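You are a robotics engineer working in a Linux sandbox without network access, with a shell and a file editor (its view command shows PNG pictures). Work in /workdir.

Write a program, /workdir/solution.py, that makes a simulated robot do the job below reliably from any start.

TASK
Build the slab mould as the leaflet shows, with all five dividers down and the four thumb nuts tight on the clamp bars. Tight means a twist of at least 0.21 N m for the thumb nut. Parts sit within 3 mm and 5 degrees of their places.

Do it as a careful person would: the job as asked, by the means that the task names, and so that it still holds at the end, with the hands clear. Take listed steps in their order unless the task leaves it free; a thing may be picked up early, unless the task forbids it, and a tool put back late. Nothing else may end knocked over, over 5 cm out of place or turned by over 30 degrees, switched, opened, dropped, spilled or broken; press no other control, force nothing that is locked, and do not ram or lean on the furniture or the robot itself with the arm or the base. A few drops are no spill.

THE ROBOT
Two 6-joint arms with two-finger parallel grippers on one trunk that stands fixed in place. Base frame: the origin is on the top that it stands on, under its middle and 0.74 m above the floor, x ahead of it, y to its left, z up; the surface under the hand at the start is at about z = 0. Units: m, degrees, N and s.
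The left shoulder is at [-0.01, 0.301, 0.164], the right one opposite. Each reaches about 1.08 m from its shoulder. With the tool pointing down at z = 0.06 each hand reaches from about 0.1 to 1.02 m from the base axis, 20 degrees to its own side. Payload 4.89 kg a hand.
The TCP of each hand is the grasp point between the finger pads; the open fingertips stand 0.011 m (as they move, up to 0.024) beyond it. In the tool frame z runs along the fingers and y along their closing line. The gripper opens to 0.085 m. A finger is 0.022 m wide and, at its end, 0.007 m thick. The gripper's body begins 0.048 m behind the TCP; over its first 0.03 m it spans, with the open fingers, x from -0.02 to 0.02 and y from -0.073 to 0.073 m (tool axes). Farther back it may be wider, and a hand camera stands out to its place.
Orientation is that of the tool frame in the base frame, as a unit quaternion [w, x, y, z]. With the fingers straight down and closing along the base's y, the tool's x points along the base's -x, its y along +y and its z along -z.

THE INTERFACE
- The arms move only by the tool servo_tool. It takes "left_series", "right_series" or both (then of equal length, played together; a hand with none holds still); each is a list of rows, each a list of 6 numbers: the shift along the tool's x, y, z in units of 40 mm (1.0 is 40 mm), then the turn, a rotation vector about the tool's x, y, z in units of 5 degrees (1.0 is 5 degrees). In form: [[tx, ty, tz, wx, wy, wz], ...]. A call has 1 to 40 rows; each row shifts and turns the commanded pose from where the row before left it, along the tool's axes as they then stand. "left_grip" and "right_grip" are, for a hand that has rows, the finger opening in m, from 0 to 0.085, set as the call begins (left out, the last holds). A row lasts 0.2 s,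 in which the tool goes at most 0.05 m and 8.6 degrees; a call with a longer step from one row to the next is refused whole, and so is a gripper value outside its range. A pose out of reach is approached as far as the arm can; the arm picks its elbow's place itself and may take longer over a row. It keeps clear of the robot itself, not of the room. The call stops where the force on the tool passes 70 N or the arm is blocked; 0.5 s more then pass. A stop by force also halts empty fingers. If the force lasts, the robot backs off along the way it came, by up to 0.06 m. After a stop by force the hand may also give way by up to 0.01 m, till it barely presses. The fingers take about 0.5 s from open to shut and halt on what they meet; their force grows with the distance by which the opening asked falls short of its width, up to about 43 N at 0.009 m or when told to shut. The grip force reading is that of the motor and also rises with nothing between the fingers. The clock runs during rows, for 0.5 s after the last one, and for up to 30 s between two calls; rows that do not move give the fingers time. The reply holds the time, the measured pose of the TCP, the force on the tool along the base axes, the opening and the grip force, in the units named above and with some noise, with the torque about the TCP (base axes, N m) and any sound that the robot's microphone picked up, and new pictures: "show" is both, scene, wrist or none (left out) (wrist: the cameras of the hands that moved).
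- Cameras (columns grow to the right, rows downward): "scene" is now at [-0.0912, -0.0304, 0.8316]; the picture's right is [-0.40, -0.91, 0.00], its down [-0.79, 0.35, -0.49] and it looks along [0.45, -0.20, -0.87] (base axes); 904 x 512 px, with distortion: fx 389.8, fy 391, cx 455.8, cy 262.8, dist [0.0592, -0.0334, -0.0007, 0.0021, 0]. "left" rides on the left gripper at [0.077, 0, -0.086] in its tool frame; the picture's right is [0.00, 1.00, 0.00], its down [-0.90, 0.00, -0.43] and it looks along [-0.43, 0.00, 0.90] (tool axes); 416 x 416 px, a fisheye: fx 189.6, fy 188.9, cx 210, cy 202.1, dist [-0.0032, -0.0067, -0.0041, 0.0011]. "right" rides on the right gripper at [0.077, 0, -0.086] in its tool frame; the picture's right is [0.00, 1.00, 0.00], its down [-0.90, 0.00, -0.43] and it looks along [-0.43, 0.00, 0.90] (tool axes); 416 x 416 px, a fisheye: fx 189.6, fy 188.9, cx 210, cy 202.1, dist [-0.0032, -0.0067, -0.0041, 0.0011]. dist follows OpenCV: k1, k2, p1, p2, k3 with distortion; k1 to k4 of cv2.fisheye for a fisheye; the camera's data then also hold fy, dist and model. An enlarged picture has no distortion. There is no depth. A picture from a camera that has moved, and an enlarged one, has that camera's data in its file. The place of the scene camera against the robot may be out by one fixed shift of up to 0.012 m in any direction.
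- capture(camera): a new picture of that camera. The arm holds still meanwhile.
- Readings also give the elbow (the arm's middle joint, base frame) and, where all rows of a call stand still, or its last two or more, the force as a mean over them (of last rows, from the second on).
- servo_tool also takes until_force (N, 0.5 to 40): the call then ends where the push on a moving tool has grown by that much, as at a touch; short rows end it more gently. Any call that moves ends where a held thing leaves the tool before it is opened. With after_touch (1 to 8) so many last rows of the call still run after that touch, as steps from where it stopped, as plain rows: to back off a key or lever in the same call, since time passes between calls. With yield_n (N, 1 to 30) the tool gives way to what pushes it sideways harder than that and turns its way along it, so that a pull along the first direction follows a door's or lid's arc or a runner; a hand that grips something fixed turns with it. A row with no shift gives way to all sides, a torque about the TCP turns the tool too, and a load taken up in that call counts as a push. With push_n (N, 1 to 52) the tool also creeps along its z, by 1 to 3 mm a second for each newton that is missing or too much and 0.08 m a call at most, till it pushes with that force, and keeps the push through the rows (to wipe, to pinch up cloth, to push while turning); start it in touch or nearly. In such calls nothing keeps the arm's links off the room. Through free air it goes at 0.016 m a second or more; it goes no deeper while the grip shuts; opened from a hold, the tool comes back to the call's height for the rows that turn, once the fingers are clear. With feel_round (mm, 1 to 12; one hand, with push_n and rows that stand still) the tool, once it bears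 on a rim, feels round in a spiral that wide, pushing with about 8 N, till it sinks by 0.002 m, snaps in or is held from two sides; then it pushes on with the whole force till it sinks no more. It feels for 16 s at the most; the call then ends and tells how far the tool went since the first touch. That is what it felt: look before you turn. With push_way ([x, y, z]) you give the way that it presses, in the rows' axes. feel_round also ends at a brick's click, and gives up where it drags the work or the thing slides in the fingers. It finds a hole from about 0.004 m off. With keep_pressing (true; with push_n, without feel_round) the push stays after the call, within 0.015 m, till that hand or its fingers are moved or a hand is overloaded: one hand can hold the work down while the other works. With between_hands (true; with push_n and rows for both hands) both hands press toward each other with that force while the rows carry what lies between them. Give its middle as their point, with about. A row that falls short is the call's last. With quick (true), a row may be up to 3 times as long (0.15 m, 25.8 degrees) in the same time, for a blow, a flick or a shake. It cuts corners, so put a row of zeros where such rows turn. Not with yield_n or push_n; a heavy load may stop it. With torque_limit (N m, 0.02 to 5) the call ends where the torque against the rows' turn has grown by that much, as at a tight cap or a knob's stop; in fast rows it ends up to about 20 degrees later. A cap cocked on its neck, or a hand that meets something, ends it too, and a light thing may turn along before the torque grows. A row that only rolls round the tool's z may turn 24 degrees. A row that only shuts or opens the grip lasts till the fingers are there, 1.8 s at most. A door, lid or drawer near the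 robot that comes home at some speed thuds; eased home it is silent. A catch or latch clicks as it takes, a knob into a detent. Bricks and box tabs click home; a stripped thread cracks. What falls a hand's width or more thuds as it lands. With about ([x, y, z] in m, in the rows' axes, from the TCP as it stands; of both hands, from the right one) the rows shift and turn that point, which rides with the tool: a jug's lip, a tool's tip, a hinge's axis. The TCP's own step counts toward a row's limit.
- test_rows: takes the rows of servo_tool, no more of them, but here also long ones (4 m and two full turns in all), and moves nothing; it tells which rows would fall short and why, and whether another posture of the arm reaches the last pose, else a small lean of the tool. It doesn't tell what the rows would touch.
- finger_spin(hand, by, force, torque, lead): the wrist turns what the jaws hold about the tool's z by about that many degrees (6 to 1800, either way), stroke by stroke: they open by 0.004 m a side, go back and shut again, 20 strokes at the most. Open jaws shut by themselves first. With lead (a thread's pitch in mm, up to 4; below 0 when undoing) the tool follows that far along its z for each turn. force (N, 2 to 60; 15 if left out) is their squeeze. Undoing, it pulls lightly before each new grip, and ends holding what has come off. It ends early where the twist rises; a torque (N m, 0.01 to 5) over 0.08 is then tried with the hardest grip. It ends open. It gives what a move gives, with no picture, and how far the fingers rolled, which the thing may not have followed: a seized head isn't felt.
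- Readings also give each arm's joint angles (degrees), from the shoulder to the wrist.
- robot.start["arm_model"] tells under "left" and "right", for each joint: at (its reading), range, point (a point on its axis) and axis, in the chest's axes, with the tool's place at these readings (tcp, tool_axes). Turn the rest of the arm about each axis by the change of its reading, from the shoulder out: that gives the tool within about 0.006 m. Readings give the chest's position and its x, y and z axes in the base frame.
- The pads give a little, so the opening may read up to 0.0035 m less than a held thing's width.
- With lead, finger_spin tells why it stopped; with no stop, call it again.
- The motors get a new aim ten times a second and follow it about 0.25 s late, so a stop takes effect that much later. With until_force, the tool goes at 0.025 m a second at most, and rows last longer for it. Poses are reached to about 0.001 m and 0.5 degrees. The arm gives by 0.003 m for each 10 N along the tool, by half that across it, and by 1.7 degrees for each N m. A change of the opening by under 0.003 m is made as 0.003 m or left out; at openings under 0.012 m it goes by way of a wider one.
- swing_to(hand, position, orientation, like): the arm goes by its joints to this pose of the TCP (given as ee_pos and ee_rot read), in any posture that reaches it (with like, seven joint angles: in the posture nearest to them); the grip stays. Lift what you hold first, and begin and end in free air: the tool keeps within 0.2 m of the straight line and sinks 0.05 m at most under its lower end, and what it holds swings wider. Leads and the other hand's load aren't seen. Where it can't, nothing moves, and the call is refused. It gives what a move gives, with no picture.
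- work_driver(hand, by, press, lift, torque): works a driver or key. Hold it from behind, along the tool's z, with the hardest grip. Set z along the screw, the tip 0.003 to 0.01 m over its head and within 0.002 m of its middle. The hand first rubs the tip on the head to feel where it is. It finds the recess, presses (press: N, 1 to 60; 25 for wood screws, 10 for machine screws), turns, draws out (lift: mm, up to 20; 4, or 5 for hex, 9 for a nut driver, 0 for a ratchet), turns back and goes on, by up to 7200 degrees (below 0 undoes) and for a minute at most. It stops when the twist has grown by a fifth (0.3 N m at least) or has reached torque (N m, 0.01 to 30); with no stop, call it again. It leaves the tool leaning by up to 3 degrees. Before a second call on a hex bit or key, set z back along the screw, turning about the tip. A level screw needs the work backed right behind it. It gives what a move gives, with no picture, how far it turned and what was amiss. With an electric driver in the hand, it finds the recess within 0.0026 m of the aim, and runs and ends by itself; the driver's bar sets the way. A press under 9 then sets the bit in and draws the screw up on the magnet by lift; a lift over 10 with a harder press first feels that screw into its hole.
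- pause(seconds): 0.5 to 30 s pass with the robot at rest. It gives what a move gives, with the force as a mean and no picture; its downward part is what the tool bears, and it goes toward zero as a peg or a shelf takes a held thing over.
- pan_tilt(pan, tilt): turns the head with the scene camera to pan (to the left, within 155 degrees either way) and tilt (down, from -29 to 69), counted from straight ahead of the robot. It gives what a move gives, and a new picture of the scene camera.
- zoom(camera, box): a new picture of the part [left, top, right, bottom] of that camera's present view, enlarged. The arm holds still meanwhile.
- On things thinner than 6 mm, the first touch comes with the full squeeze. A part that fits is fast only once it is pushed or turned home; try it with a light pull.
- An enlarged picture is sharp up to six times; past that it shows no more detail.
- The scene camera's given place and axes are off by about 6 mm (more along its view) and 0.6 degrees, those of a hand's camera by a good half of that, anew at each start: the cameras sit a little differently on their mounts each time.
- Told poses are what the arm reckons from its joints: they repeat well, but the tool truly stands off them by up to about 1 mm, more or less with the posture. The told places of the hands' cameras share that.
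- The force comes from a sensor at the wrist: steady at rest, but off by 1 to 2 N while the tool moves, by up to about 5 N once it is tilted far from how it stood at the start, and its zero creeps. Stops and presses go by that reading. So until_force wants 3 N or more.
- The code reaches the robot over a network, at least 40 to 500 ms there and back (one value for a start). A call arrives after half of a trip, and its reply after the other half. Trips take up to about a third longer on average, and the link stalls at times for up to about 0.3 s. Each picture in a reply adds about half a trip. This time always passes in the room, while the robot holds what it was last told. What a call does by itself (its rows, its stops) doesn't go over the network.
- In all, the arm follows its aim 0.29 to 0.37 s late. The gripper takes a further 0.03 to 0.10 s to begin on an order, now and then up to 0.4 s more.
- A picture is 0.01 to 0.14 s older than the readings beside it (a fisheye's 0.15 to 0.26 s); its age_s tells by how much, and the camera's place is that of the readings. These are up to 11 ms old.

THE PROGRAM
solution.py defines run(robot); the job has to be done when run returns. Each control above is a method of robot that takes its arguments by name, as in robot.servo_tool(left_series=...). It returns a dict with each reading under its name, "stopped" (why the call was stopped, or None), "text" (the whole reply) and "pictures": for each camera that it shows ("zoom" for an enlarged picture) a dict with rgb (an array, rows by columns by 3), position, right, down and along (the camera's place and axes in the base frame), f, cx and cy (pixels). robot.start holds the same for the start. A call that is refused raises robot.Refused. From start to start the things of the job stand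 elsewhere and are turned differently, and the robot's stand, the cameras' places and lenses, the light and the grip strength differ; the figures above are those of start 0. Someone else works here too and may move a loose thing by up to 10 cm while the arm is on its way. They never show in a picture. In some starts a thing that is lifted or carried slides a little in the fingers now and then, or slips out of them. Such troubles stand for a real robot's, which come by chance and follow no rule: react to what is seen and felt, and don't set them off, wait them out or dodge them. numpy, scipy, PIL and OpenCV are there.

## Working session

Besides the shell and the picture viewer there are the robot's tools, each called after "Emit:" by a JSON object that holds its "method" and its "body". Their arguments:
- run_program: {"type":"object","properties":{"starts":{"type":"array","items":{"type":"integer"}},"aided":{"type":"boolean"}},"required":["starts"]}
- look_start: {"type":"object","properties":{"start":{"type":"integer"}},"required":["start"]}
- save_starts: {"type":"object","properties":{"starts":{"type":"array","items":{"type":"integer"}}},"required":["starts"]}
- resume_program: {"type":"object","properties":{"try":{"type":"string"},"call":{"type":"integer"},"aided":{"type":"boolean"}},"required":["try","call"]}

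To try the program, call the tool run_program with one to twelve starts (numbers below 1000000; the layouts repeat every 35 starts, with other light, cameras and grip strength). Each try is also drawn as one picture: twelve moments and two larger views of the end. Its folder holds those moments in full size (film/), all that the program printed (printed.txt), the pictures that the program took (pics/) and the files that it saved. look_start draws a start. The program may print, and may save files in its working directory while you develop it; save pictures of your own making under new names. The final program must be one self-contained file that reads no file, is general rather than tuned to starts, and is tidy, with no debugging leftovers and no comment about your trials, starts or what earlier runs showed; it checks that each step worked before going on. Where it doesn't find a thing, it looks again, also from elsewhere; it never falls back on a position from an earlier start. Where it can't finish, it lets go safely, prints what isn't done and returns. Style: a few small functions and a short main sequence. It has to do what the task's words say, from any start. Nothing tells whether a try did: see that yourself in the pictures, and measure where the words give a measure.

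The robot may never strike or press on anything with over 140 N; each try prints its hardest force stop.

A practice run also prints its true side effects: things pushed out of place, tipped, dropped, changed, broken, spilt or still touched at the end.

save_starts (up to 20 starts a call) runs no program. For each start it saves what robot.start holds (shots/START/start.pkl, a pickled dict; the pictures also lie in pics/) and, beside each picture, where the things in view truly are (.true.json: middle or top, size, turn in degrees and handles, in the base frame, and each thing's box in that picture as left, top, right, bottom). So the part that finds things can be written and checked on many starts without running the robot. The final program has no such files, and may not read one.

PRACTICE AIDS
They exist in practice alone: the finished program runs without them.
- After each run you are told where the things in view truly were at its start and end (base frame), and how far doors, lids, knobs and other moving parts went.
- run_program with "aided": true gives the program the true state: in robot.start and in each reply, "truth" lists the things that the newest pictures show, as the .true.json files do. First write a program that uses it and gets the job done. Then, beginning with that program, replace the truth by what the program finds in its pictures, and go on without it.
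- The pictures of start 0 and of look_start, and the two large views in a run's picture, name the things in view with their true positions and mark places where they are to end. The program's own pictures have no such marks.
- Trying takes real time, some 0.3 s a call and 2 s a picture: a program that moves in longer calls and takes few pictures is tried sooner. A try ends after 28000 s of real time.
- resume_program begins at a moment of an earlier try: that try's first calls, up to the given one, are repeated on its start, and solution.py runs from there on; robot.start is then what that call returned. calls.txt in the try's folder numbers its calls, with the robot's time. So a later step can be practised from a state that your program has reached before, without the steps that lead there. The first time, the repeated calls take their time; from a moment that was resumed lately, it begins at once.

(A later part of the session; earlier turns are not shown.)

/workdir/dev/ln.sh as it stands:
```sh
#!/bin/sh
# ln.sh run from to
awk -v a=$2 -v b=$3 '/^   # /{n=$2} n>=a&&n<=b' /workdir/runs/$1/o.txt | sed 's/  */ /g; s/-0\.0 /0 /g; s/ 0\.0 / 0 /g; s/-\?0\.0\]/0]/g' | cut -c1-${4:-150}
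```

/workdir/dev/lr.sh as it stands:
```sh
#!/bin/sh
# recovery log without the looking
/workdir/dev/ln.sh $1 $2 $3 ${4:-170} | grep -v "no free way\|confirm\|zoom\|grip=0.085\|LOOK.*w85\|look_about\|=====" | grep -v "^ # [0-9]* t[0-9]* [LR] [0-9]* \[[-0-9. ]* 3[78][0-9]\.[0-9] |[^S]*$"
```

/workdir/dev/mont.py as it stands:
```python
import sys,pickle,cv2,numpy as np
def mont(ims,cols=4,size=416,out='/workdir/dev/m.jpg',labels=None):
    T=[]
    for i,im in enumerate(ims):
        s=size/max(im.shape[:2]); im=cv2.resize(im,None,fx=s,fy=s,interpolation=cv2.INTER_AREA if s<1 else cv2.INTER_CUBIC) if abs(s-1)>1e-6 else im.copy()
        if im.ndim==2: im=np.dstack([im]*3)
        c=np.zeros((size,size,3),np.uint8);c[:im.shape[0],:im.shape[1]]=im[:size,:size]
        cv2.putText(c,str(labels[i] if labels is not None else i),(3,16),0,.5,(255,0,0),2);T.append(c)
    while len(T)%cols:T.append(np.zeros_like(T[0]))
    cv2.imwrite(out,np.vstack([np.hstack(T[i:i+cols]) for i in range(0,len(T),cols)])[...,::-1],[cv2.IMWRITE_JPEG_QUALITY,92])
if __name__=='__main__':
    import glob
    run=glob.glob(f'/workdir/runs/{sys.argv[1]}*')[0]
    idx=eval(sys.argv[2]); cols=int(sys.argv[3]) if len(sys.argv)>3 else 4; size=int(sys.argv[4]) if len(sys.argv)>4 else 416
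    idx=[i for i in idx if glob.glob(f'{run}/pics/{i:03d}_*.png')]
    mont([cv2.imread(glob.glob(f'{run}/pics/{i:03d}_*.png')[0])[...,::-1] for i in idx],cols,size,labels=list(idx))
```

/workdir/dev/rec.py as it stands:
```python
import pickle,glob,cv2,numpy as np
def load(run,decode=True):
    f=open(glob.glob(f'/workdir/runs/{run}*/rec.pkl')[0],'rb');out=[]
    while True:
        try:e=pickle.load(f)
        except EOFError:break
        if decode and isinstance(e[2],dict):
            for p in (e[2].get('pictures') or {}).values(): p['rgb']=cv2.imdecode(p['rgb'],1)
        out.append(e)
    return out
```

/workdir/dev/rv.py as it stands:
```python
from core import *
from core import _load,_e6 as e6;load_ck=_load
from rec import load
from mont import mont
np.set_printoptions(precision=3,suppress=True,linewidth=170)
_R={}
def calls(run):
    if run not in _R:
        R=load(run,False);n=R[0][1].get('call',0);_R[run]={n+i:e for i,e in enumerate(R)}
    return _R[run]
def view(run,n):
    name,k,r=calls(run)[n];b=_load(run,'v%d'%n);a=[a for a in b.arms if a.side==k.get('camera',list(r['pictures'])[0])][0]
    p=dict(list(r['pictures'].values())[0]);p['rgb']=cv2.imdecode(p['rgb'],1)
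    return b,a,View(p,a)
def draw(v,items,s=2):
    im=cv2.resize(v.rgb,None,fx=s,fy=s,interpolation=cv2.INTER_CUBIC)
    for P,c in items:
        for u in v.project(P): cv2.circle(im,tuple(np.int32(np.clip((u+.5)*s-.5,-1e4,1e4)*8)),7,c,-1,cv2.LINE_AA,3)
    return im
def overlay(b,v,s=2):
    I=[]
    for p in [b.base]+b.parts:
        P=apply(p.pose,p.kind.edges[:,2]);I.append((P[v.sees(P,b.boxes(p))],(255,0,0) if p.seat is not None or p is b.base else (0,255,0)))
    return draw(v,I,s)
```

```bash
cd /workdir; cat src/15_body.py src/20_fit.py; grep stock runs/034_start32/o.txt | cut -c1-250
```

```text
# ---------------------------------------------------------------- the robot's body as balls

TIP = 25 * MM    # how far nearly shut fingers reach below the hand's origin
PAD = 9.4 * MM    # half the width of a finger's pad
EYE = np.array([-.077, 0, .086])    # the camera in the hand's frame
NO_LOAD = np.empty((0, 4))
POLE = np.array([(0, 0, .04, .052)] + [(-.22 * max(0, z - .1), 0, z, .032) for z in np.arange(.09, .7, .04)]
                + [(-.1, 0, .82, .1)])


def shortening(opening):
    """How much less far the fingers reach when they are open."""
    return .012 * (opening / .085) ** 2.5


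def hand_balls(opening):
    """Balls (x, y, z, radius) that fill the gripper, in the hand's frame; the last two are its camera."""
    w, up = opening / 2 / MM, shortening(opening) / MM
    finger = [(x, w + 3.5, up - 20.5, 4.5) for x in (-7, 0, 7)]
    finger += [(x, w + 6.5, up + z, 7.5) for x in (-5, 5) for z in (-12, 0, 12)]
    finger += [(x, y, z, 13) for x in (-6, 6) for y, z in ((w + 20, up + 27), (w / 2 + 36, 50), (w / 5 + 49, 71))]
    finger += [(x, w * .7 + 7, 40, 14) for x in (-9, 9)]
    rest = [(0, 0, 76, 36), (0, 0, 110, 46), (0, 0, 150, 46), (0, 0, 195, 48), (0, 0, 242, 58),
            (-83, 0, 104, 22), (-55, 0, 125, 22)]
    return np.array([(x, s * y, z, r) for s in (-1, 1) for x, y, z, r in finger] + rest) * MM


def part_balls(kind, margin=.005):
    """Balls that fill a part and a margin round it, in its own frame."""
    r = max(kind.width / 2, .008)
    xs = np.linspace(-1, 1, 1 + int(kind.length / .032) * 2) * (kind.length / 2 - r)
    zs = (.008, kind.height - .008) if kind.height > .02 else (kind.height / 2,)
    return np.array([(x, 0, z, r + margin) for x in xs for z in zs])


def carried(T, balls):
    """Balls of a moving frame at each of its poses."""
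    T = np.asarray(T)
    centres = balls[:, :3] @ np.swapaxes(T[..., :3, :3], -1, -2) + T[..., None, :3, 3]
    return np.concatenate([centres, balls[:, 3:] + 0 * centres[..., :1]], -1)


def ball_overlap(a, b):
    """How deep two sets of balls cut into each other, for each pose."""
    square = (a[..., None, :3] ** 2).sum(-1) + (b[..., None, :, :3] ** 2).sum(-1)
    apart = np.sqrt(abs(square - 2 * a[..., :3] @ np.swapaxes(b[..., :3], -1, -2)))
    return (a[..., None, 3] + b[..., None, :, 3] - apart).max((-1, -2))


def box_overlap(balls, boxes):
    """How deep balls cut into boxes (pose, half size), for each pose."""
    deepest = np.full(len(balls), -1.)
    low, high = (balls[..., :3] - balls[..., 3:]).min(0), (balls[..., :3] + balls[..., 3:]).max(0)
    for T, half in boxes:
        extent = abs(T[:3, :3]) @ half + .05
        near = balls[:, ((low < T[:3, 3] + extent) & (high > T[:3, 3] - extent)).all(1)]
        out = abs((near[..., :3] - T[:3, 3]) @ T[:3, :3]) - half
        apart = np.sqrt((np.maximum(out, 0) ** 2).sum(-1)) + np.minimum(out.max(-1), 0)
        deepest = np.maximum(deepest, (near[..., 3] - apart).max(-1, initial=-1))
    return deepest


class Linkage:
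    """Where an arm's links are for given poses of its hand, with the elbow up."""

    def __init__(self, shoulder):
        self.shoulder, self.sign = shoulder, -np.sign(shoulder[1])
        self.column = np.array([(*shoulder - [0, 0, drop], .086) for drop in (0, .05, .1, .15)])

    def heading(self, hands):
        wrist = hands[..., :3, 3] + .242 * hands[..., :3, 2] - self.shoulder
        aside = np.arcsin(np.minimum(1, .127 / norm(wrist[..., :2], axis=-1)))
        return np.degrees(np.arctan2(wrist[..., 1], wrist[..., 0]) - self.sign * aside)

    def twist(self, hands):
        """How far the hand is turned against the arm."""
        return wrap(np.degrees(np.arctan2(hands[..., 1, 0], hands[..., 0, 0])) - self.heading(hands))

    def links(self, hands):
        """Balls of the wrist, of the forearm and of the upper arm, and how far each pose is out of range."""
        turn = np.radians(self.heading(hands))
        ahead = np.stack([np.cos(turn), np.sin(turn), 0 * turn], 1)
        aside = self.sign * np.cross([0, 0, 1], ahead)
        wrist = hands[:, :3, 3] + .242 * hands[:, :3, 2]
        pin = self.sign * np.cross(aside, hands[:, :3, 2])
        pin /= norm(pin, axis=1)[:, None] + 1e-9
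        corner = wrist - .1 * pin
        end = corner - .127 * aside
        span = norm(end - self.shoulder, axis=1)
        rise = (np.arctan2(end[:, 2] - self.shoulder[2], ((end - self.shoulder) * ahead).sum(1))
                + np.arccos(np.clip((.425 ** 2 + span ** 2 - .392 ** 2) / (.85 * span), -1, 1)))
        upper = ahead * np.cos(rise)[:, None] + np.outer(np.sin(rise), [0, 0, 1])
        elbow, top = self.shoulder + .425 * upper, self.shoulder + .137 * aside
        roll = np.degrees(np.arccos(np.clip((pin * hands[:, :3, 0]).sum(1), -1, 1)))
        excess = np.max([span - .808, .125 - span, .165 - norm((wrist - self.shoulder)[:, :2], axis=1),
                         (roll - 168) * 2 * MM], 0)
        groups = ([(wrist - .05 * pin, .05), (corner, .058), (corner - .045 * aside, .058), (end + .04 * aside, .058)],
                  [(end + (elbow - end) * s, .062 + .015 * s) for s in np.linspace(0, 1, 7)],
                  [(top + upper * s, .088) for s in (0, .03, .06, .1, .15, .22, .32, .425)])
        return *[np.stack([np.c_[c, r + 0 * span] for c, r in group], 1) for group in groups], excess

    def balls(self, hands, opening, load=NO_LOAD):
        """The balls of load, hand and arm at each pose, and how far the arm there is in its own way."""
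        hands = np.asarray(hands)
        wrist, forearm, upper, excess = self.links(hands)
        outer = np.concatenate([carried(hands, np.r_[load, hand_balls(opening)]), wrist], 1)
        every = np.concatenate([outer, forearm, upper], 1)
        return every, np.max([excess, ball_overlap(outer, upper) + .008, ball_overlap(outer, self.column) + .008,
                              ball_overlap(every, POLE) + .005], 0)


# ---------------------------------------------------------------- fitting edges in a picture

def camera_pose(picture):
    axes = np.array([picture["right"], picture["down"], picture["along"]]).T
    return frame(Rotation.from_matrix(axes).as_matrix(), picture["position"])


def hidden(eye, points, boxes):
    """Which points lie behind one of the boxes (pose, half size), seen from the eye."""
    out = np.zeros(len(points), bool)
    for T, half in boxes:
        start, half = apply(inv(T), eye), half - .4 * MM
        way = apply(inv(T), points) - start + 1e-12
        a, b = (-half - start) / way, (half - start) / way
        enter, leave = np.minimum(a, b).max(1), np.maximum(a, b).min(1)
        out |= (enter < leave) & (enter < 1) & (leave > 0)
    return out


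class View:
    """A picture of a hand camera, with the pose of the hand and the balls of the robot that may block it."""

    def __init__(self, picture, arm):
        self.lens, self.arm, self.rgb = picture, arm, picture["rgb"]
        self.hand = frame((camera_pose(picture) @ inv(arm.bracket))[:3, :3], arm.pose[:3, 3])
        self.told = self.hand @ arm.bracket
        self.body = np.concatenate([arm.body(), arm.other.body()])
        self.image = cv2.GaussianBlur(255 * (self.rgb.astype(np.float32) / 255 + .02) ** .7, (0, 0), .6)

    @property
    def camera(self):
        return self.told @ self.arm.mount

    @cached_property
    def clear(self):
        """The pixels that show something other than the robot."""
        lens, size = self.lens, self.rgb.shape[1::-1]
        u, v = np.meshgrid(*[np.arange(1.5, n, 4) for n in size])
        x, y = (u - lens["cx"]) / lens["f"], (v - lens["cy"]) / lens.get("fy", lens["f"])
        r = np.hypot(x, y) + 1e-9
        off = r if lens.get("model") == "fisheye" else np.arctan(r)
        rays = np.stack([x / r * np.sin(off), y / r * np.sin(off), np.cos(off)], -1)
        balls = carried(inv(self.told), self.body)
        balls = balls[norm(balls[:, :3], axis=1) > balls[:, 3] + .03]
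        blocked = (rays @ balls[:, :3].T > np.sqrt((balls[:, :3] ** 2).sum(1) - balls[:, 3] ** 2)).any(-1)
        return np.pad(cv2.resize(np.float32(blocked | (off > 1.05)), size)[2:-2, 2:-2] < .3, 2)

    @cached_property
    def tints(self):
        """For each tint, how strongly each pixel shows it, with the grey table as the measure."""
        colour = np.log(cv2.GaussianBlur(self.rgb.astype(np.float32), (0, 0), .7) + 10)
        table = self.from_above(colour, pose(.38, self.told[1, 3]), .01, 32).reshape(-1, 3)
        table = table[table[:, 1] >= np.nanpercentile(table[:, 1], 15)]
        table = table[np.argsort(table[:, 0] - table[:, 2])[len(table) // 10:len(table) * 4 // 10 + 1]]
        red, light, blue = np.moveaxis(colour - table.mean(0), -1, 0)
        warm = red - blue
        return {"pale": 3 * light - 3 * np.minimum(abs(warm - .18), .6),
                "white": (3 * light + 1) * (abs(warm - .18) < .33),
                "wood": np.clip(5 * warm - .8, 0, 1) * np.clip(2.5 + 3 * light, .8, 4),
                "brown": np.clip(7 * (red - light), 0, 2.2) * np.clip(3 * light + 4.5, 0, 1),
                "blue": np.clip(-5 * warm - .3, 0, 1) * np.clip(3 + 2 * light, 1, 4),
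                "dark": -2.5 * light - 4 * np.maximum(abs(warm - .15) - .4, 0),
                "coloured": np.float32((abs(warm - .03) > .33) & (light > -1.1))}

    def pixels(self, points):
        """Pixels of points in the camera's frame."""
        lens, (x, y, z) = self.lens, np.moveaxis(points, -1, 0)
        if lens.get("model") == "fisheye":
            r = np.hypot(x, y) + 1e-12
            t = np.arctan2(r, z)
            scale = np.where(t < 1.1, t * np.polyval([*lens["dist"][::-1], 1], t * t), 9) / r
        else:
            scale = 1 / np.maximum(z, 1e-3)
        return np.stack([lens["f"] * x * scale + lens["cx"], lens.get("fy", lens["f"]) * y * scale + lens["cy"]], -1)

    def project(self, points):
        return self.pixels(apply(inv(self.camera), points))

    def sample(self, image, points):
        """The image's values where it shows the points; NaN where those are out of sight."""
        u, v = np.clip(np.round(self.project(points)), 0, np.array(self.rgb.shape[1::-1]) - 1).astype(int).T
        return np.where(self.clear[v, u], image[v, u], np.nan)

    def sees(self, points, boxes=()):
        return (self.sample(self.clear, points) == 1) & ~hidden(self.camera[:3, 3], points, boxes)

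    def from_above(self, image, T, cell, count):
        """The image laid on the x-y plane of T, count cells to each side; NaN where that is out of sight."""
        x, y = np.meshgrid(*[np.arange(-count, count + 1) * cell] * 2)
        uv = np.float32(self.project(apply(T, np.stack([x, y, 0 * x], -1))))
        plan = cv2.remap(image, uv, None, cv2.INTER_LINEAR)
        plan[cv2.remap(np.uint8(self.clear), uv, None, cv2.INTER_NEAREST) == 0] = np.nan
        return plan

    def contrast(self, uv, reach):
        """Normals of strokes (pixels), steps across them and the colour change at each step."""
        along = uv[:, -1] - uv[:, 0]
        normal = along[:, ::-1] * [1, -1] / (norm(along, axis=1)[:, None] + 1e-9)
        steps = np.arange(-np.ceil(reach) - 1, np.ceil(reach) + 1.1, .5)
        grid = (uv[:, :, None] + normal[:, None, None] * steps[:, None]).astype(np.float32)
        colour = cv2.remap(self.image, grid.reshape(-1, len(steps), 2), None, cv2.INTER_CUBIC,
                           borderMode=cv2.BORDER_REPLICATE).reshape(len(uv), 5, len(steps), 3).mean(1)
        return normal, steps[1:-1], norm(colour[:, 2:] - colour[:, :-2], axis=2)

    def nearest_edges(self, uv, reach):
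        """For strokes (pixels): the edge point that lies across each, its normal, and whether there is one."""
        normal, steps, change = self.contrast(uv, reach)
        a, b, c = change[:, :-2], change[:, 1:-1], change[:, 2:]
        worth = (b >= a) * (b > c) * (b > 4) * np.sqrt(b) * np.exp(-1.5 * (steps[1:-1] / reach) ** 2)
        best = np.arange(len(uv)), worth.argmax(1)
        a, b, c = a[best], b[best], c[best]
        shift = steps[1:-1][best[1]] + .25 * np.clip((a - c) / (a - 2 * b + c - 1e-6), -2, 2)
        return uv[:, 2] + normal * shift[:, None], normal, worth[best] > 0


def refine(looks, spread, reaches, start=None):
    """Robust least squares on edges. A look is a view with a function from the unknowns to strokes in its camera's
    frame. Returns the unknowns and, for each stroke, whether it ends up on an edge."""
    spread = np.array(spread, float)
    x = np.zeros(len(spread)) if start is None else start / spread
    for reach in reaches:
        found = [view.nearest_edges(view.pixels(model(x * spread)), reach) for view, model in looks]
        there = np.concatenate([f[2] for f in found])

        def misses(at):
            return np.concatenate([((view.pixels(model(at * spread)[:, 2]) - point) * normal).sum(1)
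                                   for (view, model), (point, normal, _) in zip(looks, found)])
        miss = misses(x)
        slope = np.array([(misses(x + e * 1e-3) - miss) * 1e3 for e in np.eye(len(x))]).T
        there &= abs(slope).max(1) < 1e3
        step, scale = np.zeros(len(x)), max(.5, reach / 3)
        for _ in range(6):
            weight = there / (1 + ((miss + slope @ step) / scale) ** 2) / scale ** 2
            step = -np.linalg.solve(slope.T @ (slope * weight[:, None]) + np.eye(len(x)), slope.T @ (weight * miss) + x)
        x = x + step
    return x * spread, there & (abs(miss + slope @ step) < 1.2)


def sweep(view, model, spans):
    """Try a grid of the unknowns within their spans and return the point with the most edge under the strokes."""
    uv = view.pixels(model(np.zeros(len(spans))))
    flow = np.array([(view.pixels(model(e * 1e-3)[:, 2]) - uv[:, 2]) * 1e3 for e in np.diag(spans)])
    keep = abs(flow).max((0, 2)) < 1e3
    uv, flow = uv[keep], flow[:, keep]
    normal, steps, change = view.contrast(uv, min(70, norm(flow, axis=2).sum(0).max()))
    flow = (flow * normal).sum(2)
    counts = np.clip(np.ceil(np.percentile(abs(flow), 98, axis=1) / 1.2), 0, 18).astype(int)
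    grid = np.array(list(itertools.product(*[np.arange(-n, n + 1) / max(n, 1) for n in counts])), np.float32)
    worth = cv2.blur(change / (change + 25), (3, 1))
    index = np.clip((grid @ flow.astype(np.float32) - np.float32(steps[0])) * 2 + .5, 0, len(steps) - 1).astype(int)
    score = worth[np.arange(len(uv)), index].sum(1) - .3 * (grid ** 2).sum(1)
    return grid[score.argmax()] * spans


def fit(views, edges, T, spread, boxes=(), search=None, reaches=(6, 4, 2, 2)):
    """Pose near T that lays the edges on the pictures, and the share of them that is borne out. spread says how far
    each of x, y, z, yaw, pitch and roll may be out; search gives spans to be tried through first."""
    names, looks = list(spread), []
    for view in views:
        shown = edges[view.sees(apply(T, edges[:, 2]), boxes)]
        if len(shown) >= 6:
            looks.append((view, lambda x, shown=shown, start=inv(view.camera) @ T:
                          apply(start @ pose(**dict(zip(names, x))), shown)))
    if not looks:
        return T, 0.
    start = sweep(*looks[0], np.array([search.get(name, 0.) for name in names])) if search else None
    x, good = refine(looks, list(spread.values()), (3, 2, 2) if search else reaches, start)
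    return T @ pose(**dict(zip(names, x))), good.mean()


  stock side board [354.9 -245.5 0.0 | -4.6 0.0 0.0] [373.2 -173.8 0.0 | 177.8 0.0 0.0]
  stock end board [270.9 -51.7 0.0 | -174.3 0.0 0.0] [317.8 -124.0 0.0 | 4.7 0.0 0.0]
  stock long divider [234.5 -674.7 6.0 | -14.3 0.0 0.0] [242.5 -642.2 6.0 | -14.2 0.0 0.0]
  stock cross divider [227.0 -706.8 6.0 | -14.3 0.0 0.0] [212.1 -768.0 6.0 | -17.6 0.0 0.0] [217.6 -738.6 6.0 | -14.4 0.0 0.0]
  stock clamp bar [356.8 -842.8 0.0 | 0.4 0.0 0.0]
  stock thumb nut [443.8 -78.4 0.0 | -0.0 0.0 0.0] [523.2 -63.8 0.0 | -0.0 0.0 0.0] [508.9 -798.2 0.0 | 0.0 0.0 0.0] [4.3 -15.5 0.0 | 0.0 0.0 0.0]
  stock side board
  stock end board
  stock long divider
  stock cross divider [227.1 -705.4 6.0 | -14.1 0.0 0.0] [209.5 -769.5 6.0 | -14.4 0.0 0.0]
  stock clamp bar [356.8 -843.0 0.0 | 0.5 0.0 0.0] [248.6 -888.4 0.0 | 0.7 0.0 0.0]
  stock thumb nut [523.1 -63.4 0.0 | 0.0 0.0 0.0] [550.2 150.7 0.0 | -0.0 0.0 0.0] [508.1 -797.3 0.0 | 0.0 0.0 0.0] [10.9 -6.2 0.0 | -0.0 0.0 0.0]
```

```bash
cd /workdir/dev; cat > t1.py <<'E'
from rv import *
C=calls('034_start32')
seen={}
for n,(name,k,r) in C.items():
    if isinstance(r,dict) and r.get('truth'):
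        T=r['truth'];T=T['things'] if isinstance(T,dict) else T
        for t in T:
            if t['name'] in('thumb nut',):
                key=tuple(np.round(np.array(t['centre'])*100).astype(int))
                if key not in seen: seen[key]=n;print(n,t['name'],np.round(np.array(t['centre'])*1e3),t['tilt'])
E
python3 t1.py; ./ln.sh 034_start32 316 345 | grep -v confirm | head -50; ./lr.sh 034_start32 380 500 | head -120
```

```text
0 thumb nut [525. -65.   9.] 0
0 thumb nut [445. -79.   9.] 0
0 thumb nut [ 509. -798.    9.] 0
270 thumb nut [ 672. -781.    9.] 0
350 thumb nut [445. -78.  61.] 2
351 thumb nut [480. -94.   9.] 180
378 thumb nut [480. -95.   9.] 180
380 thumb nut [511. -56.  77.] 179
381 thumb nut [599. 248. 137.] 90
382 thumb nut [599. 247.  62.] 90
383 thumb nut [600. 247.  14.] 90
437 thumb nut [598. 248.  15.] 90
439 thumb nut [598. 198.  84.] 90
440 thumb nut [550. 197. 140.] 89
441 thumb nut [550. 197.  65.] 89
442 thumb nut [550. 197.  14.] 90
473 thumb nut [549. 257.  74.] 90
474 thumb nut [551. 151. 133.] 1
475 thumb nut [550. 150.  58.] 1
476 thumb nut [551. 151.   9.] 1
 # 316 t632 R 1 LOOK [49.6 81.8 239.5 | 80.9 0.2 0.1] F -0.51 -0.44 -0.72 M 0.05 -0.01 -0.05 w84.8 
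!! TROUBLE the right arm has no free way
!! TROUBLE the right arm has no free way
!! TROUBLE the right arm has no free way
!! TROUBLE the right arm has no free way
!! TROUBLE the right arm has no free way
!! TROUBLE the right arm has no free way
!! TROUBLE the right arm has no free way
!! TROUBLE the right arm has no free way
!! TROUBLE the right arm has no free way
!! TROUBLE the right arm has no free way
!! TROUBLE the right arm has no free way
!! TROUBLE the right arm has no free way
!! TROUBLE the right arm has no free way
!! TROUBLE the right arm has no free way
!! TROUBLE the right arm has no free way
!! TROUBLE the left arm has no free way
!! TROUBLE the left arm has no free way
!! TROUBLE the left arm has no free way
!! TROUBLE the left arm has no free way
!! TROUBLE the left arm has no free way
!! TROUBLE the left arm has no free way
!! TROUBLE the left arm has no free way
!! TROUBLE the left arm has no free way
!! TROUBLE the left arm has no free way
!! TROUBLE the left arm has no free way
!! TROUBLE the left arm has no free way
!! TROUBLE the left arm has no free way
!! TROUBLE the left arm has no free way
!! TROUBLE the left arm has no free way
!! TROUBLE the left arm has no free way
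 cands 0.44[-14. -26. 111.] t92 0.44[-16. 17. 121.] t108 0.43[-14. -26. 111.] t93 0.42[-16. 17. 122.] t109 0.38[-13. 21. 100.] t90
!! TROUBLE a fallen cross divider is not to be seen
> back_off
===== cross divider call 316 t 632.0 cpu 92
> inspect grip 0.7 right cross divider[219.3 -736.4 6.0 | -14.3 0 0] hand[0.0 0 47.0 | 0 0.0 0] o17
 # 317 t647 R 31 grip=0.06 [221.8 -736.0 141.3 | -14.0 0.2 -0.3] F 0.1 -0.7 -0.3 M 0.13 0.06 -0.01 w60.0 
 # 318 t648 R 1 LOOK [221.9 -735.8 140.1 | -13.9 0.2 -0.3] F -0.07 -0.88 -0.59 M 0.13 0.03 -0.01 w60.0 
> take grip 0.7 right cross divider[218.6 -735.4 6.0 | -14.2 0 0] hand[0.0 0 47.0 | 0 0.0 0] o17
 # 319 t651 R 2 grip=0.017 [219.4 -735.9 93.5 | -14.4 -0.1 0] F -0.1 -0.5 -0.5 M 0.1 0.03 -0.02 w17.3 
 # 320 t654 R 1 until_force=6 [219.1 -735.9 53.7 | -14.4 -0.1 0] F -0.6 -0.7 -0.1 M 0.12 -0.06 0 w17.3 
 # 321 t655 R 1 LOOK [219.1 -735.9 53.8 | -14.4 -0.1 0] F -0.49 -0.58 0.19 M 0.1 -0.04 0 w17.3 
 # 322 t656 R 1 grip=0.0 [219.1 -735.9 53.8 | -14.4 -0.1 0] F -0.57 -0.6 0.24 M 0.09 -0.06 0 w2.9 
 # 323 t657 R 1 LOOK [219.1 -735.9 53.8 | -14.4 -0.1 0] F -0.61 -0.7 0.16 M 0.06 -0.05 0 w2.9 
 # 324 t662 R 2 until_force=12 [218.7 -735.8 138.6 | -14.4 -0.1 0] F -0.8 -0.4 -0.8 M 0.11 -0.09 -0.03 w2.9 
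> build_in plan 1.0 slot0 turn0 grip 0.7 right cross divider[218.7 -735.9 6.0 | -14.7 0 0] hand[0.0 0 47.0 | 0 0.0 0] o17
 # 325 t666 R 16 [332.3 -196.9 173.9 | 72.8 0.1 -0.2] F 0.3 -0.8 -0.8 M 0.15 0.07 -0.01 w2.9 
 # 326 t668 R 1 [371.1 -209.3 156.8 | 72.6 0.1 -0.2] F -0.8 -0.7 -0.6 M 0.13 -0.08 0.01 w2.9 
 # 327 t669 R 1 LOOK [371.3 -209.3 156.6 | 72.6 0.1 -0.2] F -0.64 -0.64 -0.65 M 0.13 -0.07 0 w2.9 
 # 328 zoom {'5.54 times; it has an f, cx and cy of its own': ''}
 # 380 t754 R 2 until_force=12 [517.9 -48.0 95.4 | 50.3 36.0 -0.9] F -0.3 1.9 -2.8 M -0.36 0.09 0.13 w28.0 
> put_aside grip 0.1 right thumb nut[480.7 -93.6 0.7 | -39.5 -0.5 0] hand[0.0 9.3 26.4 | 90.0 36.0 0] o44
> set_down grip 0.1 right thumb nut[471.1 -105.2 6.7 | -39.5 89.5 -90] hand[0.0 9.3 26.4 | 90.0 36.0 0] o44 [600.0 250.0 0 | 90.0 0 0]
 # 381 t758 R 16 [599.5 229.5 148.0 | 90.3 -53.9 -0.2] F -2.4 -2.4 2.7 M -0.17 -0.15 -0.27 w28.0 
 # 382 t760 R 2 [599.3 228.7 72.6 | 90.3 -53.9 -0.2] F -2.3 -2.3 2.8 M -0.16 -0.13 -0.26 w28.0 
 # 383 t763 R 2 until_force=8 [600.3 228.8 24.3 | 90.8 -54.3 -0.5] F -2.6 -2.3 3.0 M -0.11 -0.11 -0.23 w28.0 STOP touch 
 # 384 t764 R 1 LOOK [600.5 228.9 24.5 | 90.2 -53.9 0.2] F -1.75 -2.48 2.69 M -0.17 -0.1 -0.19 w28.0 
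 # 385 t765 R 1 grip=0.044 [600.4 228.9 24.4 | 90.2 -54.0 0.2] F -1.74 -2.52 2.78 M -0.12 -0.07 -0.17 w44.0 
 # 386 t766 R 1 [600.1 191.9 51.0 | 90.1 -54.0 0.1] F -2.9 -2.1 2.3 M -0.12 -0.17 -0.33 w44.0 
 # 387 t768 R 1 grip=0.06 [599.9 159.8 74.7 | 90.2 -54.0 0.2] F -2.3 -2.4 2.5 M -0.06 -0.13 -0.26 w60.0 
> recover thumb nut[600.0 250.0 0 | 90.0 0 0]
 cands 0.56[599. 248. 13.] t0 0.55[600. 249. 9.] t0 0.55[600. 248. 17.] t0 0.54[600. 247. 13.] t0 0.53[598. 248. 13.] t0
 # 399 t793 L 1 LOOK [638.2 316.3 162.1 | 122.5 0.1 -0.5] F -6.08 -3.67 3.67 M 0.21 -0.39 -0.02 w84.5 
 cands 0.52[599. 251. 13.] t0 0.51[599. 247. 13.] t0 0.49[600. 249. 13.] t0
 cands 0.77[600. 239. 14.] t90 0.64[598. 251. 23.] t177 0.63[599. 261. 15.] t89 0.56[599. 252. -0.] t2 0.55[605. 240. 13.] t89
 found thumb nut [17. 30. 30.] False [599.3 250.3 -1.0 | 91.6 -0.1 0]
 TRUE [599. 247. 14.] yaw 2 tilt 90
> take grip 0.2 left thumb nut[599.3 250.3 -1.0 | 91.6 -0.1 0] hand[13.4 0 28.4 | 0 45.0 0] o44
 # 408 t814 L 25 [597.9 323.4 87.6 | 91.8 45.0 0.3] F -0.4 2.2 -1.0 M -0.31 -0.06 0.07 w85.1 
 # 409 t816 L 2 grip=0.044 [597.9 293.9 60.0 | 92.6 42.8 -0.9] F -9.4 3.6 12.3 M 0.92 -0.38 0.93 w43.5 
 # 410 t818 L 1 until_force=6 [597.4 288.4 56.4 | 93.3 41.2 -1.6] F -3.2 -0.6 3.1 M 0.13 -0.15 0.29 w43.5 STOP touch 
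 # 411 t819 L 1 LOOK [597.2 288.5 56.4 | 93.1 41.5 -1.5] F -3.52 -0.64 2.95 M 0.16 -0.15 0.34 w43.5 
!! TROUBLE the fingers met something beside a thumb nut
> back_off
 # 412 t824 L 2 until_force=15 [597.7 290.0 149.2 | 92.9 42.2 -1.2] F -0.5 2.1 -1.5 M -0.37 -0.07 0.05 w43.5 
> recover thumb nut[599.3 250.3 -1.0 | 91.6 -0.1 0]
 cands 0.57[599. 249. 13.] t0 0.56[599. 249. 13.] t0 0.56[600. 249. 17.] t0 0.56[600. 248. 17.] t0 0.55[599. 251. 9.] t0
 cands 0.51[599. 249. 17.] t0 0.50[599. 250. 17.] t0 0.50[599. 249. 17.] t0
 cands 0.78[598. 239. 14.] t91 0.74[599. 239. 15.] t90 0.71[598. 261. 14.] t89 0.58[598. 251. 22.] t177 0.56[601. 258. 15.] t90
 found thumb nut [17. 30. 30.] False [598.0 249.8 -0.7 | 91.3 0.7 0]
 TRUE [599. 247. 14.] yaw 2 tilt 90
> take grip 2.6 right thumb nut[598.0 249.8 -0.7 | 91.3 0.7 0] hand[-11.2 0 30.4 | 0 -36.0 0] o44
 # 433 t863 R 12 [599.5 188.8 99.7 | 91.3 -35.2 0.2] F -2.2 -1.9 1.8 M 0.08 -0.21 -0.18 w60.0 
 # 434 t864 R 2 grip=0.044 [598.6 214.8 63.1 | 91.3 -35.2 0.2] F -2.3 -1.8 2.4 M 0.02 -0.23 -0.17 w44.0 
 # 435 t867 R 1 until_force=6 [598.4 238.0 29.8 | 91.2 -35.1 0.2] F -2.0 -1.5 1.9 M 0.02 -0.21 -0.19 w44.0 
 # 436 t868 R 1 LOOK [598.3 237.9 29.8 | 91.3 -35.1 0.1] F -1.92 -1.56 1.98 M 0.02 -0.23 -0.18 w44.0 
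 # 437 t869 R 1 grip=0.0 [598.4 237.9 29.7 | 91.3 -35.1 0.1] F -1.89 -1.57 2.02 M 0.02 -0.21 -0.18 w28.5 
 # 438 t870 R 1 LOOK [598.4 237.9 29.8 | 91.3 -35.1 0.1] F -1.9 -1.61 1.99 M 0.02 -0.17 -0.15 w28.5 
 # 439 t875 R 2 until_force=12 [599.0 188.8 98.8 | 91.1 -35.1 0.1] F -1.8 -1.2 1.4 M 0.01 -0.15 -0.16 w28.5 
> put_aside grip 2.6 right thumb nut[598.0 249.8 -0.7 | 91.3 0.7 0] hand[-11.2 0 30.4 | 0 -36.0 0] o44
> set_down grip 2.6 right thumb nut[598.0 249.8 -0.7 | 91.3 0.7 0] hand[-11.2 0 30.4 | 0 -36.0 0] o44 [550.0 200.0 0 | 90.0 0 0]
 # 440 t877 R 5 [549.7 187.1 155.6 | 90.2 -35.8 0] F -1.6 -1.8 1.3 M 0.09 -0.12 -0.13 w28.5 
 # 441 t878 R 2 [550.2 187.3 80.6 | 90.2 -35.8 0] F -1.9 -1.3 2.5 M -0.06 -0.15 -0.17 w28.5 
 # 442 t882 R 2 until_force=8 [550.0 187.3 28.8 | 90.2 -35.8 0] F -2.1 -1.5 2.2 M -0.01 -0.19 -0.16 w28.0 STOP touch 
 # 443 t883 R 1 LOOK [550.0 187.3 29.0 | 90.2 -35.8 0] F -2.14 -1.65 2.06 M 0.05 -0.19 -0.17 w28.0 
 # 444 t884 R 1 grip=0.044 [550.0 187.3 29.0 | 90.2 -35.8 0] F -2.15 -1.63 2.18 M 0 -0.18 -0.16 w44.0 
 # 445 t885 R 1 [549.7 160.9 65.4 | 90.0 -35.7 0] F -2.3 -1.4 1.5 M 0.04 -0.2 -0.2 w44.0 
 # 446 t886 R 1 grip=0.06 [550.0 137.0 98.2 | 90.0 -35.7 0] F -2.0 -1.6 2.3 M 0.01 -0.16 -0.15 w60.0 
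> recover thumb nut[550.0 200.0 0 | 90.0 0 0]
 cands 0.55[548. 198. 13.] t0 0.54[549. 198. 9.] t0 0.54[548. 197. 9.] t0 0.54[548. 197. 13.] t0 0.53[548. 199. 13.] t0
 # 462 t916 L 1 LOOK [639.3 199.3 161.5 | 54.9 0 -0.7] F -8.34 -2.37 4.55 M -0.03 -0.41 -0.33 w84.8 
 cands 0.51[548. 198. 13.] t0 0.51[548. 198. 17.] t0 0.50[547. 198. 13.] t0
 cands 0.85[549. 189. 15.] t90 0.75[549. 211. 15.] t89 0.62[549. 201. 22.] t178 0.59[550. 189. 14.] t90 0.57[549. 201. 1.] t1
 found thumb nut [17. 30. 30.] False [549.1 200.4 -0.2 | 89.9 -0.1 0]
 TRUE [549. 197. 14.] yaw 0 tilt 90
> take grip 0.9 left thumb nut[549.1 200.4 -0.2 | 89.9 -0.1 0] hand[13.4 0 28.4 | 0 45.0 0] o44
 # 467 t926 L 17 [548.6 273.5 88.5 | 89.7 45.0 0] F -0.3 2.4 -0.7 M -0.31 -0.04 0.08 w85.1 
 # 468 t928 L 2 grip=0.044 [549.0 241.5 57.1 | 89.7 45.0 0] F -0.2 2.5 -1.6 M -0.42 -0.03 0.07 w44.0 
 # 469 t931 L 1 until_force=6 [548.7 213.5 28.0 | 89.8 45.0 0.1] F -0.5 2.4 -1.1 M -0.34 -0.06 0.11 w44.0 
 # 470 t932 L 1 LOOK [548.9 213.6 28.2 | 89.8 45.0 0] F -0.35 2.39 -1.02 M -0.34 -0.05 0.09 w44.0 
 # 471 t933 L 1 grip=0.0 [549.0 213.6 28.3 | 89.7 45.0 0] F -0.42 2.41 -0.95 M -0.33 -0.05 0.09 w27.5 
 # 472 t934 L 1 LOOK [549.0 213.6 28.3 | 89.7 45.0 0] F -0.48 2.42 -1.02 M -0.34 -0.05 0.09 w27.5 
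 # 473 t939 L 2 until_force=12 [548.3 273.6 88.6 | 89.7 45.0 0] F -0.1 1.8 -1.6 M -0.33 -0.03 0.03 w27.5 
> put_aside grip 0.9 left thumb nut[549.1 200.4 -0.2 | 89.9 -0.1 0] hand[13.4 0 28.4 | 0 45.0 0] o44
> set_down grip 0.9 left thumb nut[549.1 189.3 14.8 | 89.9 89.9 0] hand[13.4 0 28.4 | 0 45.0 0] o44 [550.0 150.0 0 | 60.0 0 0]
 # 474 t943 L 15 [543.1 138.3 150.3 | 60.1 -44.9 -0.1] F 1.7 0.3 2.1 M -0.19 0.34 0.11 w27.5 
 # 475 t944 L 2 [542.8 137.7 75.0 | 60.1 -44.8 -0.2] F 1.7 0.4 1.8 M -0.18 0.32 0.12 w27.5 
 # 476 t948 L 2 until_force=8 [543.2 138.1 25.6 | 60.3 -44.8 -0.3] F 1.8 -0.1 2.9 M -0.16 0.31 0.09 w27.5 STOP touch 
 # 477 t949 L 1 LOOK [543.1 138.2 25.6 | 60.1 -44.8 -0.2] F 1.88 -0.09 2.63 M -0.14 0.33 0.11 w27.5 
 # 478 t950 L 1 grip=0.044 [543.1 138.2 25.6 | 60.1 -44.8 -0.2] F 1.76 0.05 2.22 M -0.19 0.34 0.09 w44.0 
 # 479 t951 L 1 [526.7 110.4 57.2 | 60.2 -44.9 -0.4] F 1.7 0.3 1.3 M -0.1 0.27 0.08 w44.0 
 # 480 t953 L 1 grip=0.06 [512.1 86.6 85.8 | 60.0 -44.9 -0.1] F 1.9 0.1 1.7 M -0.13 0.31 0.11 w60.0 
> recover thumb nut[550.0 150.0 0 | 60.0 0 0]
 # 483 t959 L 1 LOOK [598.1 179.1 239.4 | 111.0 0.2 0] F 0.2 -0.7 0.17 M 0.13 -0.02 0.01 w84.8 
 # 485 t962 L 1 LOOK [635.1 254.6 239.0 | 50.9 0 -0.3] F 0.42 -0.78 -0.21 M 0.11 0.04 -0.01 w84.8 
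 # 487 t966 L 1 LOOK [569.3 204.7 239.3 | -8.9 0.2 -0.2] F 0.54 -0.11 -0.03 M 0.02 0.08 0.01 w84.8 
 # 489 t969 L 1 LOOK [536.0 122.5 239.8 | -8.9 0.2 -0.2] F 0.43 -0.3 -0.09 M 0.03 0.05 0.01 w84.8 
 # 491 t971 L 1 LOOK [604.1 66.3 239.6 | -8.9 0 -0.3] F 0.3 -0.13 -0.22 M 0.01 0.05 0 w84.8 
 cands 0.58[549. 151. 9.] t0 0.58[549. 150. 9.] t0 0.57[547. 151. 9.] t0 0.56[549. 150. 13.] t0 0.55[548. 149. 9.] t0
 # 493 t975 L 1 LOOK [575.7 209.7 159.1 | -8.9 0 -0.3] F 0.09 -0.89 0.09 M 0.12 0.04 0.01 w84.8 
 # 496 t978 L 1 LOOK [564.8 80.2 159.4 | -8.8 0 -0.3] F 0.2 -0.19 -0.17 M 0.03 0.04 -0.02 w84.8 
 # 499 t984 L 1 LOOK [601.6 200.9 158.9 | 111.1 0.3 0.2] F -0.04 -0.58 0.02 M 0.1 -0.01 -0.01 w84.8 
 cands 0.48[551. 150. 9.] t0 0.48[551. 151. 9.] t0 0.45[551. 151. 9.] t0
 cands 0.85[550. 151. 2.] t1 0.62[551. 151. 24.] t178 0.45[552. 137. 12.] t88 0.44[558. 140. 12.] t89 0.42[552. 158. -0.] t91
 found thumb nut [30. 30. 17.] False [550.2 150.9 2.3 | 49.4 1.1 0]
 TRUE [551. 151. 9.] yaw 38 tilt 0
> slide grip 0.7 right side board[304.3 -290.1 16.0 | -17.0 0 0] hand[29.0 0 53.0 | 0 0.0 0] o40 [332.5 -177.5 0 | -17.1 0 0]
```

```bash
cd /workdir/dev; ./ln.sh 034_start20 915 975 210| grep -v confirm | head -90
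```

```text
 # 915 t2880 R 1 LOOK [359.5 -282.0 380.1 | 0.1 -0.1 0.2] F 1.93 1.92 -0.89 M -0.29 0.26 -0.02 w85.1 
 # 916 t2882 R 5 grip=0.085 [459.0 -433.2 379.6 | 0.1 0 0.3] F 1.3 2.9 -0.2 M -0.44 0.16 -0.01 w85.1 
 # 917 t2884 R 1 LOOK [458.9 -432.9 379.6 | 0.1 -0.1 0.1] F 1.29 2.93 -0.32 M -0.46 0.18 -0.01 w85.1 
 # 918 t2886 R 5 grip=0.085 [358.5 -582.4 379.4 | 0.1 -0.2 0.3] F 0.9 2.0 -0.5 M -0.31 0.14 -0.01 w85.1 
 # 919 t2887 R 1 LOOK [358.7 -582.4 379.4 | 0.1 -0.1 0.1] F 0.9 1.91 -0.6 M -0.27 0.09 -0.01 w85.1 
 room [500.0 -338.3 130.0 | 1.0 30.0 0] [595.0 -336.6 130.0 | 1.0 -8.7 0] [1144.0 0 0.0 | 0 0.0 0] [0.0 -1390.3 0 | 0 0.0 0]
 base [211.3 -178.6 0 | -30.6 0 0] clutter 2123
 stock side board
 stock end board
 stock long divider [231.5 -560.6 6.0 | -5.7 0 0] [229.3 -587.0 6.0 | -5.0 0 0]
 stock cross divider [211.8 -657.7 6.0 | -5.5 0 0] [213.2 -617.0 6.0 | -4.6 0 0] [209.1 -690.2 6.0 | -6.6 0 0]
 stock clamp bar [234.1 -740.3 0 | -0.2 0 0] [328.1 -851.5 0 | 5.1 0 0]
 stock thumb nut [450.5 -62.0 0 | 0 0.0 0] [515.2 -70.1 0 | 0 0.0 0] [411.8 -682.0 0 | 0 0.0 0] [401.4 -746.5 0 | 0 0.0 0]
===== long divider call 919 t 2886.7 cpu 1569
> inspect grip 1.2 right long divider[229.3 -587.0 6.0 | -5.0 0 0] hand[3.5 0 48.4 | 0 12.0 0] o17
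 # 920 t2906 R 7 grip=0.06 [249.3 -588.1 136.9 | -5.3 12.1 0.1] F 0.9 1.6 0 M -0.24 0.14 0.04 w60.5 
 # 921 t2907 R 1 LOOK [249.3 -588.0 136.9 | -5.3 12.1 0.1] F 1.14 1.51 -0.16 M -0.2 0.18 0.03 w60.5 
> take grip 1.3 right long divider[229.2 -589.9 6.0 | -5.2 0 0] hand[0.0 0 47.0 | 0 0.0 0] o17
 # 922 t2910 R 4 [229.7 -590.3 137.6 | -5.2 0 0.2] F 1.7 2.0 0.2 M -0.29 0.2 -0.01 w60.5 
 # 923 t2912 R 2 grip=0.017 [229.7 -590.5 92.9 | -5.2 -0.1 0] F 1.4 2.0 -0.1 M -0.29 0.21 0 w17.2 
 # 924 t2914 R 1 until_force=6 [229.7 -591.1 53.1 | -5.2 -0.1 0] F 1.6 1.9 0 M -0.28 0.23 0.01 w17.2 
 # 925 t2915 R 1 LOOK [229.7 -591.1 53.1 | -5.2 -0.1 0] F 1.6 1.96 0.11 M -0.31 0.22 0.01 w17.2 
 # 926 t2916 R 1 grip=0.0 [229.7 -591.1 53.1 | -5.2 -0.1 0] F 1.6 1.91 0.37 M -0.26 0.2 0 w2.9 
 # 927 t2918 R 1 LOOK [229.7 -591.1 53.1 | -5.2 -0.1 0] F 1.54 1.82 0.35 M -0.25 0.17 0 w2.9 
 # 928 t2922 R 2 until_force=12 [229.3 -590.2 137.5 | -5.2 -0.1 0] F 1.2 1.8 -0.9 M -0.28 0.16 -0.01 w2.9 
> build_in plan 1.8 slot0 turn0 grip 1.3 right long divider[229.1 -589.9 6.0 | -5.2 0 0] hand[0.0 0 47.0 | 0 0.0 0] o17
 # 929 t2926 R 14 [197.4 -203.7 172.1 | -30.4 -0.1 0.3] F 0.5 2.7 -0.3 M -0.41 0.09 -0.02 w2.9 
 # 930 t2927 R 1 [217.2 -169.2 154.8 | -30.4 -0.1 0.1] F 1.0 1.9 -1.2 M -0.29 0.13 -0.01 w2.9 
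 # 931 t2928 R 1 LOOK [217.3 -169.1 154.5 | -30.4 -0.1 0.3] F 1.18 1.32 -0.59 M -0.22 0.15 -0.02 w2.9 
 # 932 zoom {'5.53 times; it has an f, cx and cy of its own': ''}
 # 933 zoom {'1.94 times; it has an f, cx and cy of its own': ''}
 hold [-0.5 0.4 -47.1 | 0 0 0] 1.00
 mould 0.97 [210.3 -178.5 0 | -30.9 0 0] s1(0.9 -0.8 -0.3) e0(0.2 0.5 0.4) s0(0.2 -0.9 -0.5) e1(0.3 1.1 0.5)
 err [0.9 40.2 36.4 | 0.4 -0.2 0.2]
 # 934 t2930 R 2 [195.9 -202.7 118.8 | -30.9 -0.1 0.1] F 1.9 2.4 -1.0 M -0.35 0.25 0 w2.9 
 # 935 t2932 R 1 LOOK [195.8 -202.7 118.7 | -30.9 -0.1 0.1] F 2.0 2.3 -0.77 M -0.36 0.28 0.01 w2.9 
 err [-0.4 0.3 0.6 | -0.1 -0.1 0.1]
 # 936 t2933 R 1 until_force=6 [195.6 -202.9 109.8 | -31.0 -0.4 0.1] F 0.5 2.0 2.2 M -0.35 -0.05 0.03 w2.9 
 # 937 t2934 R 1 LOOK [195.7 -203.0 109.5 | -31.0 -0.4 0.2] F 0.6 2.13 1.84 M -0.37 0.01 0.02 w2.9 
> wiggle right 0.002 -0.002
 # 938 t2941 R 30 [194.8 -201.9 105.8 | -31.0 -0.4 0.2] F 0.24 2.41 1.21 M -0.36 -0.11 0.02 w3.3 
 # 939 t2942 R 2 [194.8 -202.0 105.8 | -31.0 -0.4 0.2] F 0.22 2.25 1.06 M -0.36 -0.07 0.01 w2.9 
> wiggle right 0.003 -0.003
 # 940 t2949 R 30 [193.0 -200.7 100.8 | -31.0 -0.1 0.1] F 2.33 1.43 0.55 M -0.29 0.19 0.01 w2.9 
 # 941 t2950 R 2 [193.0 -200.7 100.8 | -31.0 -0.1 0.1] F 2.1 1.54 0.51 M -0.29 0.17 0 w2.9 
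!! TROUBLE a long divider does not find its way in
> back_off
 # 942 t2954 R 2 until_force=15 [191.6 -201.0 171.9 | -31.0 0 0.3] F 0.8 1.7 -1.0 M -0.27 0.1 -0.01 w2.9 
===== long divider call 942 t 2954.1 cpu 1574
> put_aside grip 1.3 right long divider[217.2 -168.4 107.4 | -30.4 -0.2 0.2] hand[0.0 0 47.0 | 0 0.0 0] o17
> set_down grip 1.3 right long divider[192.6 -200.0 40.8 | -31.1 0 0] hand[0.0 0 47.0 | 0 0.0 0] o17 [350.0 0 0.0 | 0 0.0 0]
 # 943 t2957 R 6 [348.9 0 171.0 | -0.1 -0.2 -0.2] F 0.8 1.9 -1.2 M -0.27 0.11 0 w2.9 
 # 944 t2958 R 2 [349.8 -0.9 96.6 | -0.1 -0.2 -0.1] F 1.8 2.2 0 M -0.33 0.25 0.01 w2.9 
 # 945 t2961 R 2 until_force=8 [349.8 -0.6 47.2 | -0.1 0 -0.1] F 0.6 2.7 1.6 M -0.41 0.09 0.03 w2.9 STOP touch 
 # 946 t2962 R 1 LOOK [349.8 -0.6 47.2 | -0.1 0 -0.1] F 0.97 2.51 0.78 M -0.41 0.06 0.02 w2.9 
 # 947 t2965 R 10 grip=0.006 [349.8 -0.6 47.1 | -0.1 0 -0.1] F 0.94 2.54 0.45 M -0.4 0.12 0.02 w5.9 
 # 948 t2966 R 1 grip=0.017 [349.7 -0.6 47.0 | -0.1 0 -0.1] F 0.97 2.59 0.45 M -0.38 0.13 0.02 w16.7 
 # 949 t2968 R 1 [349.5 0 92.0 | -0.1 -0.1 0] F 0.9 2.2 -1.0 M -0.34 0.12 -0.02 w16.7 
 # 950 t2969 R 1 grip=0.06 [349.5 -0.6 132.4 | -0.1 0.1 -0.2] F 1.4 1.4 -0.5 M -0.2 0.2 -0.02 w60.1 
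===== long divider call 950 t 2969.3 cpu 1575
> inspect grip 0.2 right long divider[350.0 0 0.0 | 0 0.0 0] hand[0.0 0 47.0 | 0 0.0 0] o17
 # 951 t2973 R 2 grip=0.06 [349.3 -0.5 131.9 | -0.1 0.1 -0.2] F 0.9 2.4 0.2 M -0.35 0.12 0 w60.1 
 # 952 t2974 R 1 LOOK [349.4 -0.5 132.0 | -0.1 0.1 -0.2] F 0.89 2.08 0.09 M -0.32 0.1 0 w60.1 
> take grip 0.2 right long divider[349.5 -0.7 0 | -0.2 0 0] hand[0.0 0 47.0 | 0 0.0 0] o17
 # 953 t2976 R 2 grip=0.017 [349.1 -1.3 87.1 | -0.1 0.1 -0.2] F 0.9 1.8 0 M -0.27 0.1 -0.01 w17.6 
 # 954 t2978 R 1 until_force=6 [349.2 -1.4 47.3 | -0.1 0.1 -0.2] F 1.0 1.8 0.3 M -0.27 0.13 0 w17.6 
 # 955 t2979 R 1 LOOK [349.2 -1.3 47.4 | -0.1 0.1 -0.2] F 1.02 1.68 0.32 M -0.26 0.14 0.01 w17.6 
 # 956 t2981 R 1 grip=0.0 [349.2 -1.4 47.4 | -0.1 0.1 -0.2] F 0.81 1.66 0.41 M -0.23 0.08 0.02 w2.9 
 # 957 t2982 R 1 LOOK [349.2 -1.3 47.4 | -0.1 0.1 -0.2] F 0.77 1.54 0.4 M -0.26 0.05 0.01 w2.9 
 # 958 t2986 R 2 until_force=12 [348.7 -1.4 131.8 | -0.1 0.1 -0.2] F 0.8 2.2 -1.3 M -0.33 0.09 0 w2.9 
> build_in plan 0.5 slot1 turn0 grip 0.2 right long divider[349.4 -0.6 0 | -0.1 0 0] hand[0.0 0 47.0 | 0 0.0 0] o17
 # 959 t2988 R 6 [224.0 -155.2 171.9 | -30.7 0.2 0.2] F 1.4 2.6 -0.4 M -0.39 0.21 0 w2.9 
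 # 960 t2989 R 1 [203.6 -189.6 154.6 | -30.6 0.2 0.2] F 1.2 2.0 -0.9 M -0.29 0.17 0 w2.9 
 # 961 t2990 R 1 LOOK [203.6 -189.5 154.7 | -30.6 0.1 0.1] F 1.4 2.21 -1.18 M -0.31 0.2 0 w2.9 
 # 962 zoom {'5.53 times; it has an f, cx and cy of its own': ''}
 # 963 zoom {'1.94 times; it has an f, cx and cy of its own': ''}
 hold [0.3 0.4 -47.4 | 0 0 0] 1.00
 mould 0.94 [209.7 -178.6 0 | -31.1 0 0] s1(0.7 -0.9 -0.2) e0(-0.5 0.3 0.1) s0(-0.5 -0.8 -0.3) e1(0.3 1.1 0.5)
 err [1.3 -40.4 36.3 | 0.5 0 0.1]
 # 964 t2992 R 2 [223.6 -154.6 119.2 | -31.1 0.1 0.1] F 1.2 0.7 -0.7 M -0.12 0.16 -0.01 w2.9 
 # 965 t2993 R 1 LOOK [223.7 -154.6 119.3 | -31.1 0.1 0.1] F 1.26 0.66 -0.69 M -0.12 0.15 0 w2.9 
 err [0.4 -0.2 0.9 | 0 0.0 0.1]
 # 966 t2995 R 1 until_force=6 [224.0 -154.4 109.9 | -31.1 -0.2 0.2] F 0.3 1.9 1.2 M -0.34 -0.07 0 w2.9 
 # 967 t2996 R 1 LOOK [224.0 -154.4 109.8 | -31.1 -0.2 0.1] F 0.21 1.92 1.03 M -0.32 -0.1 -0.01 w2.9 
> wiggle right 0.002 -0.002
 # 968 t3003 R 30 [222.3 -154.0 105.6 | -31.2 -0.3 0.1] F 0.84 2.74 2.22 M -0.38 0.07 0.02 w2.9 
 # 969 t3004 R 2 [222.3 -154.0 105.5 | -31.2 -0.3 0.1] F 0.63 2.56 2.39 M -0.37 0.07 0.01 w2.9 
> wiggle right 0.003 -0.003
 # 970 t3011 R 30 [220.6 -152.4 102.0 | -31.3 -0.3 0.1] F 2.14 2.07 3.46 M -0.42 0.05 -0.03 w3.3 
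 # 971 t3012 R 2 [220.6 -152.3 102.0 | -31.3 -0.3 0.1] F 1.1 2.23 3.08 M -0.4 0 -0.03 w3.3 
```

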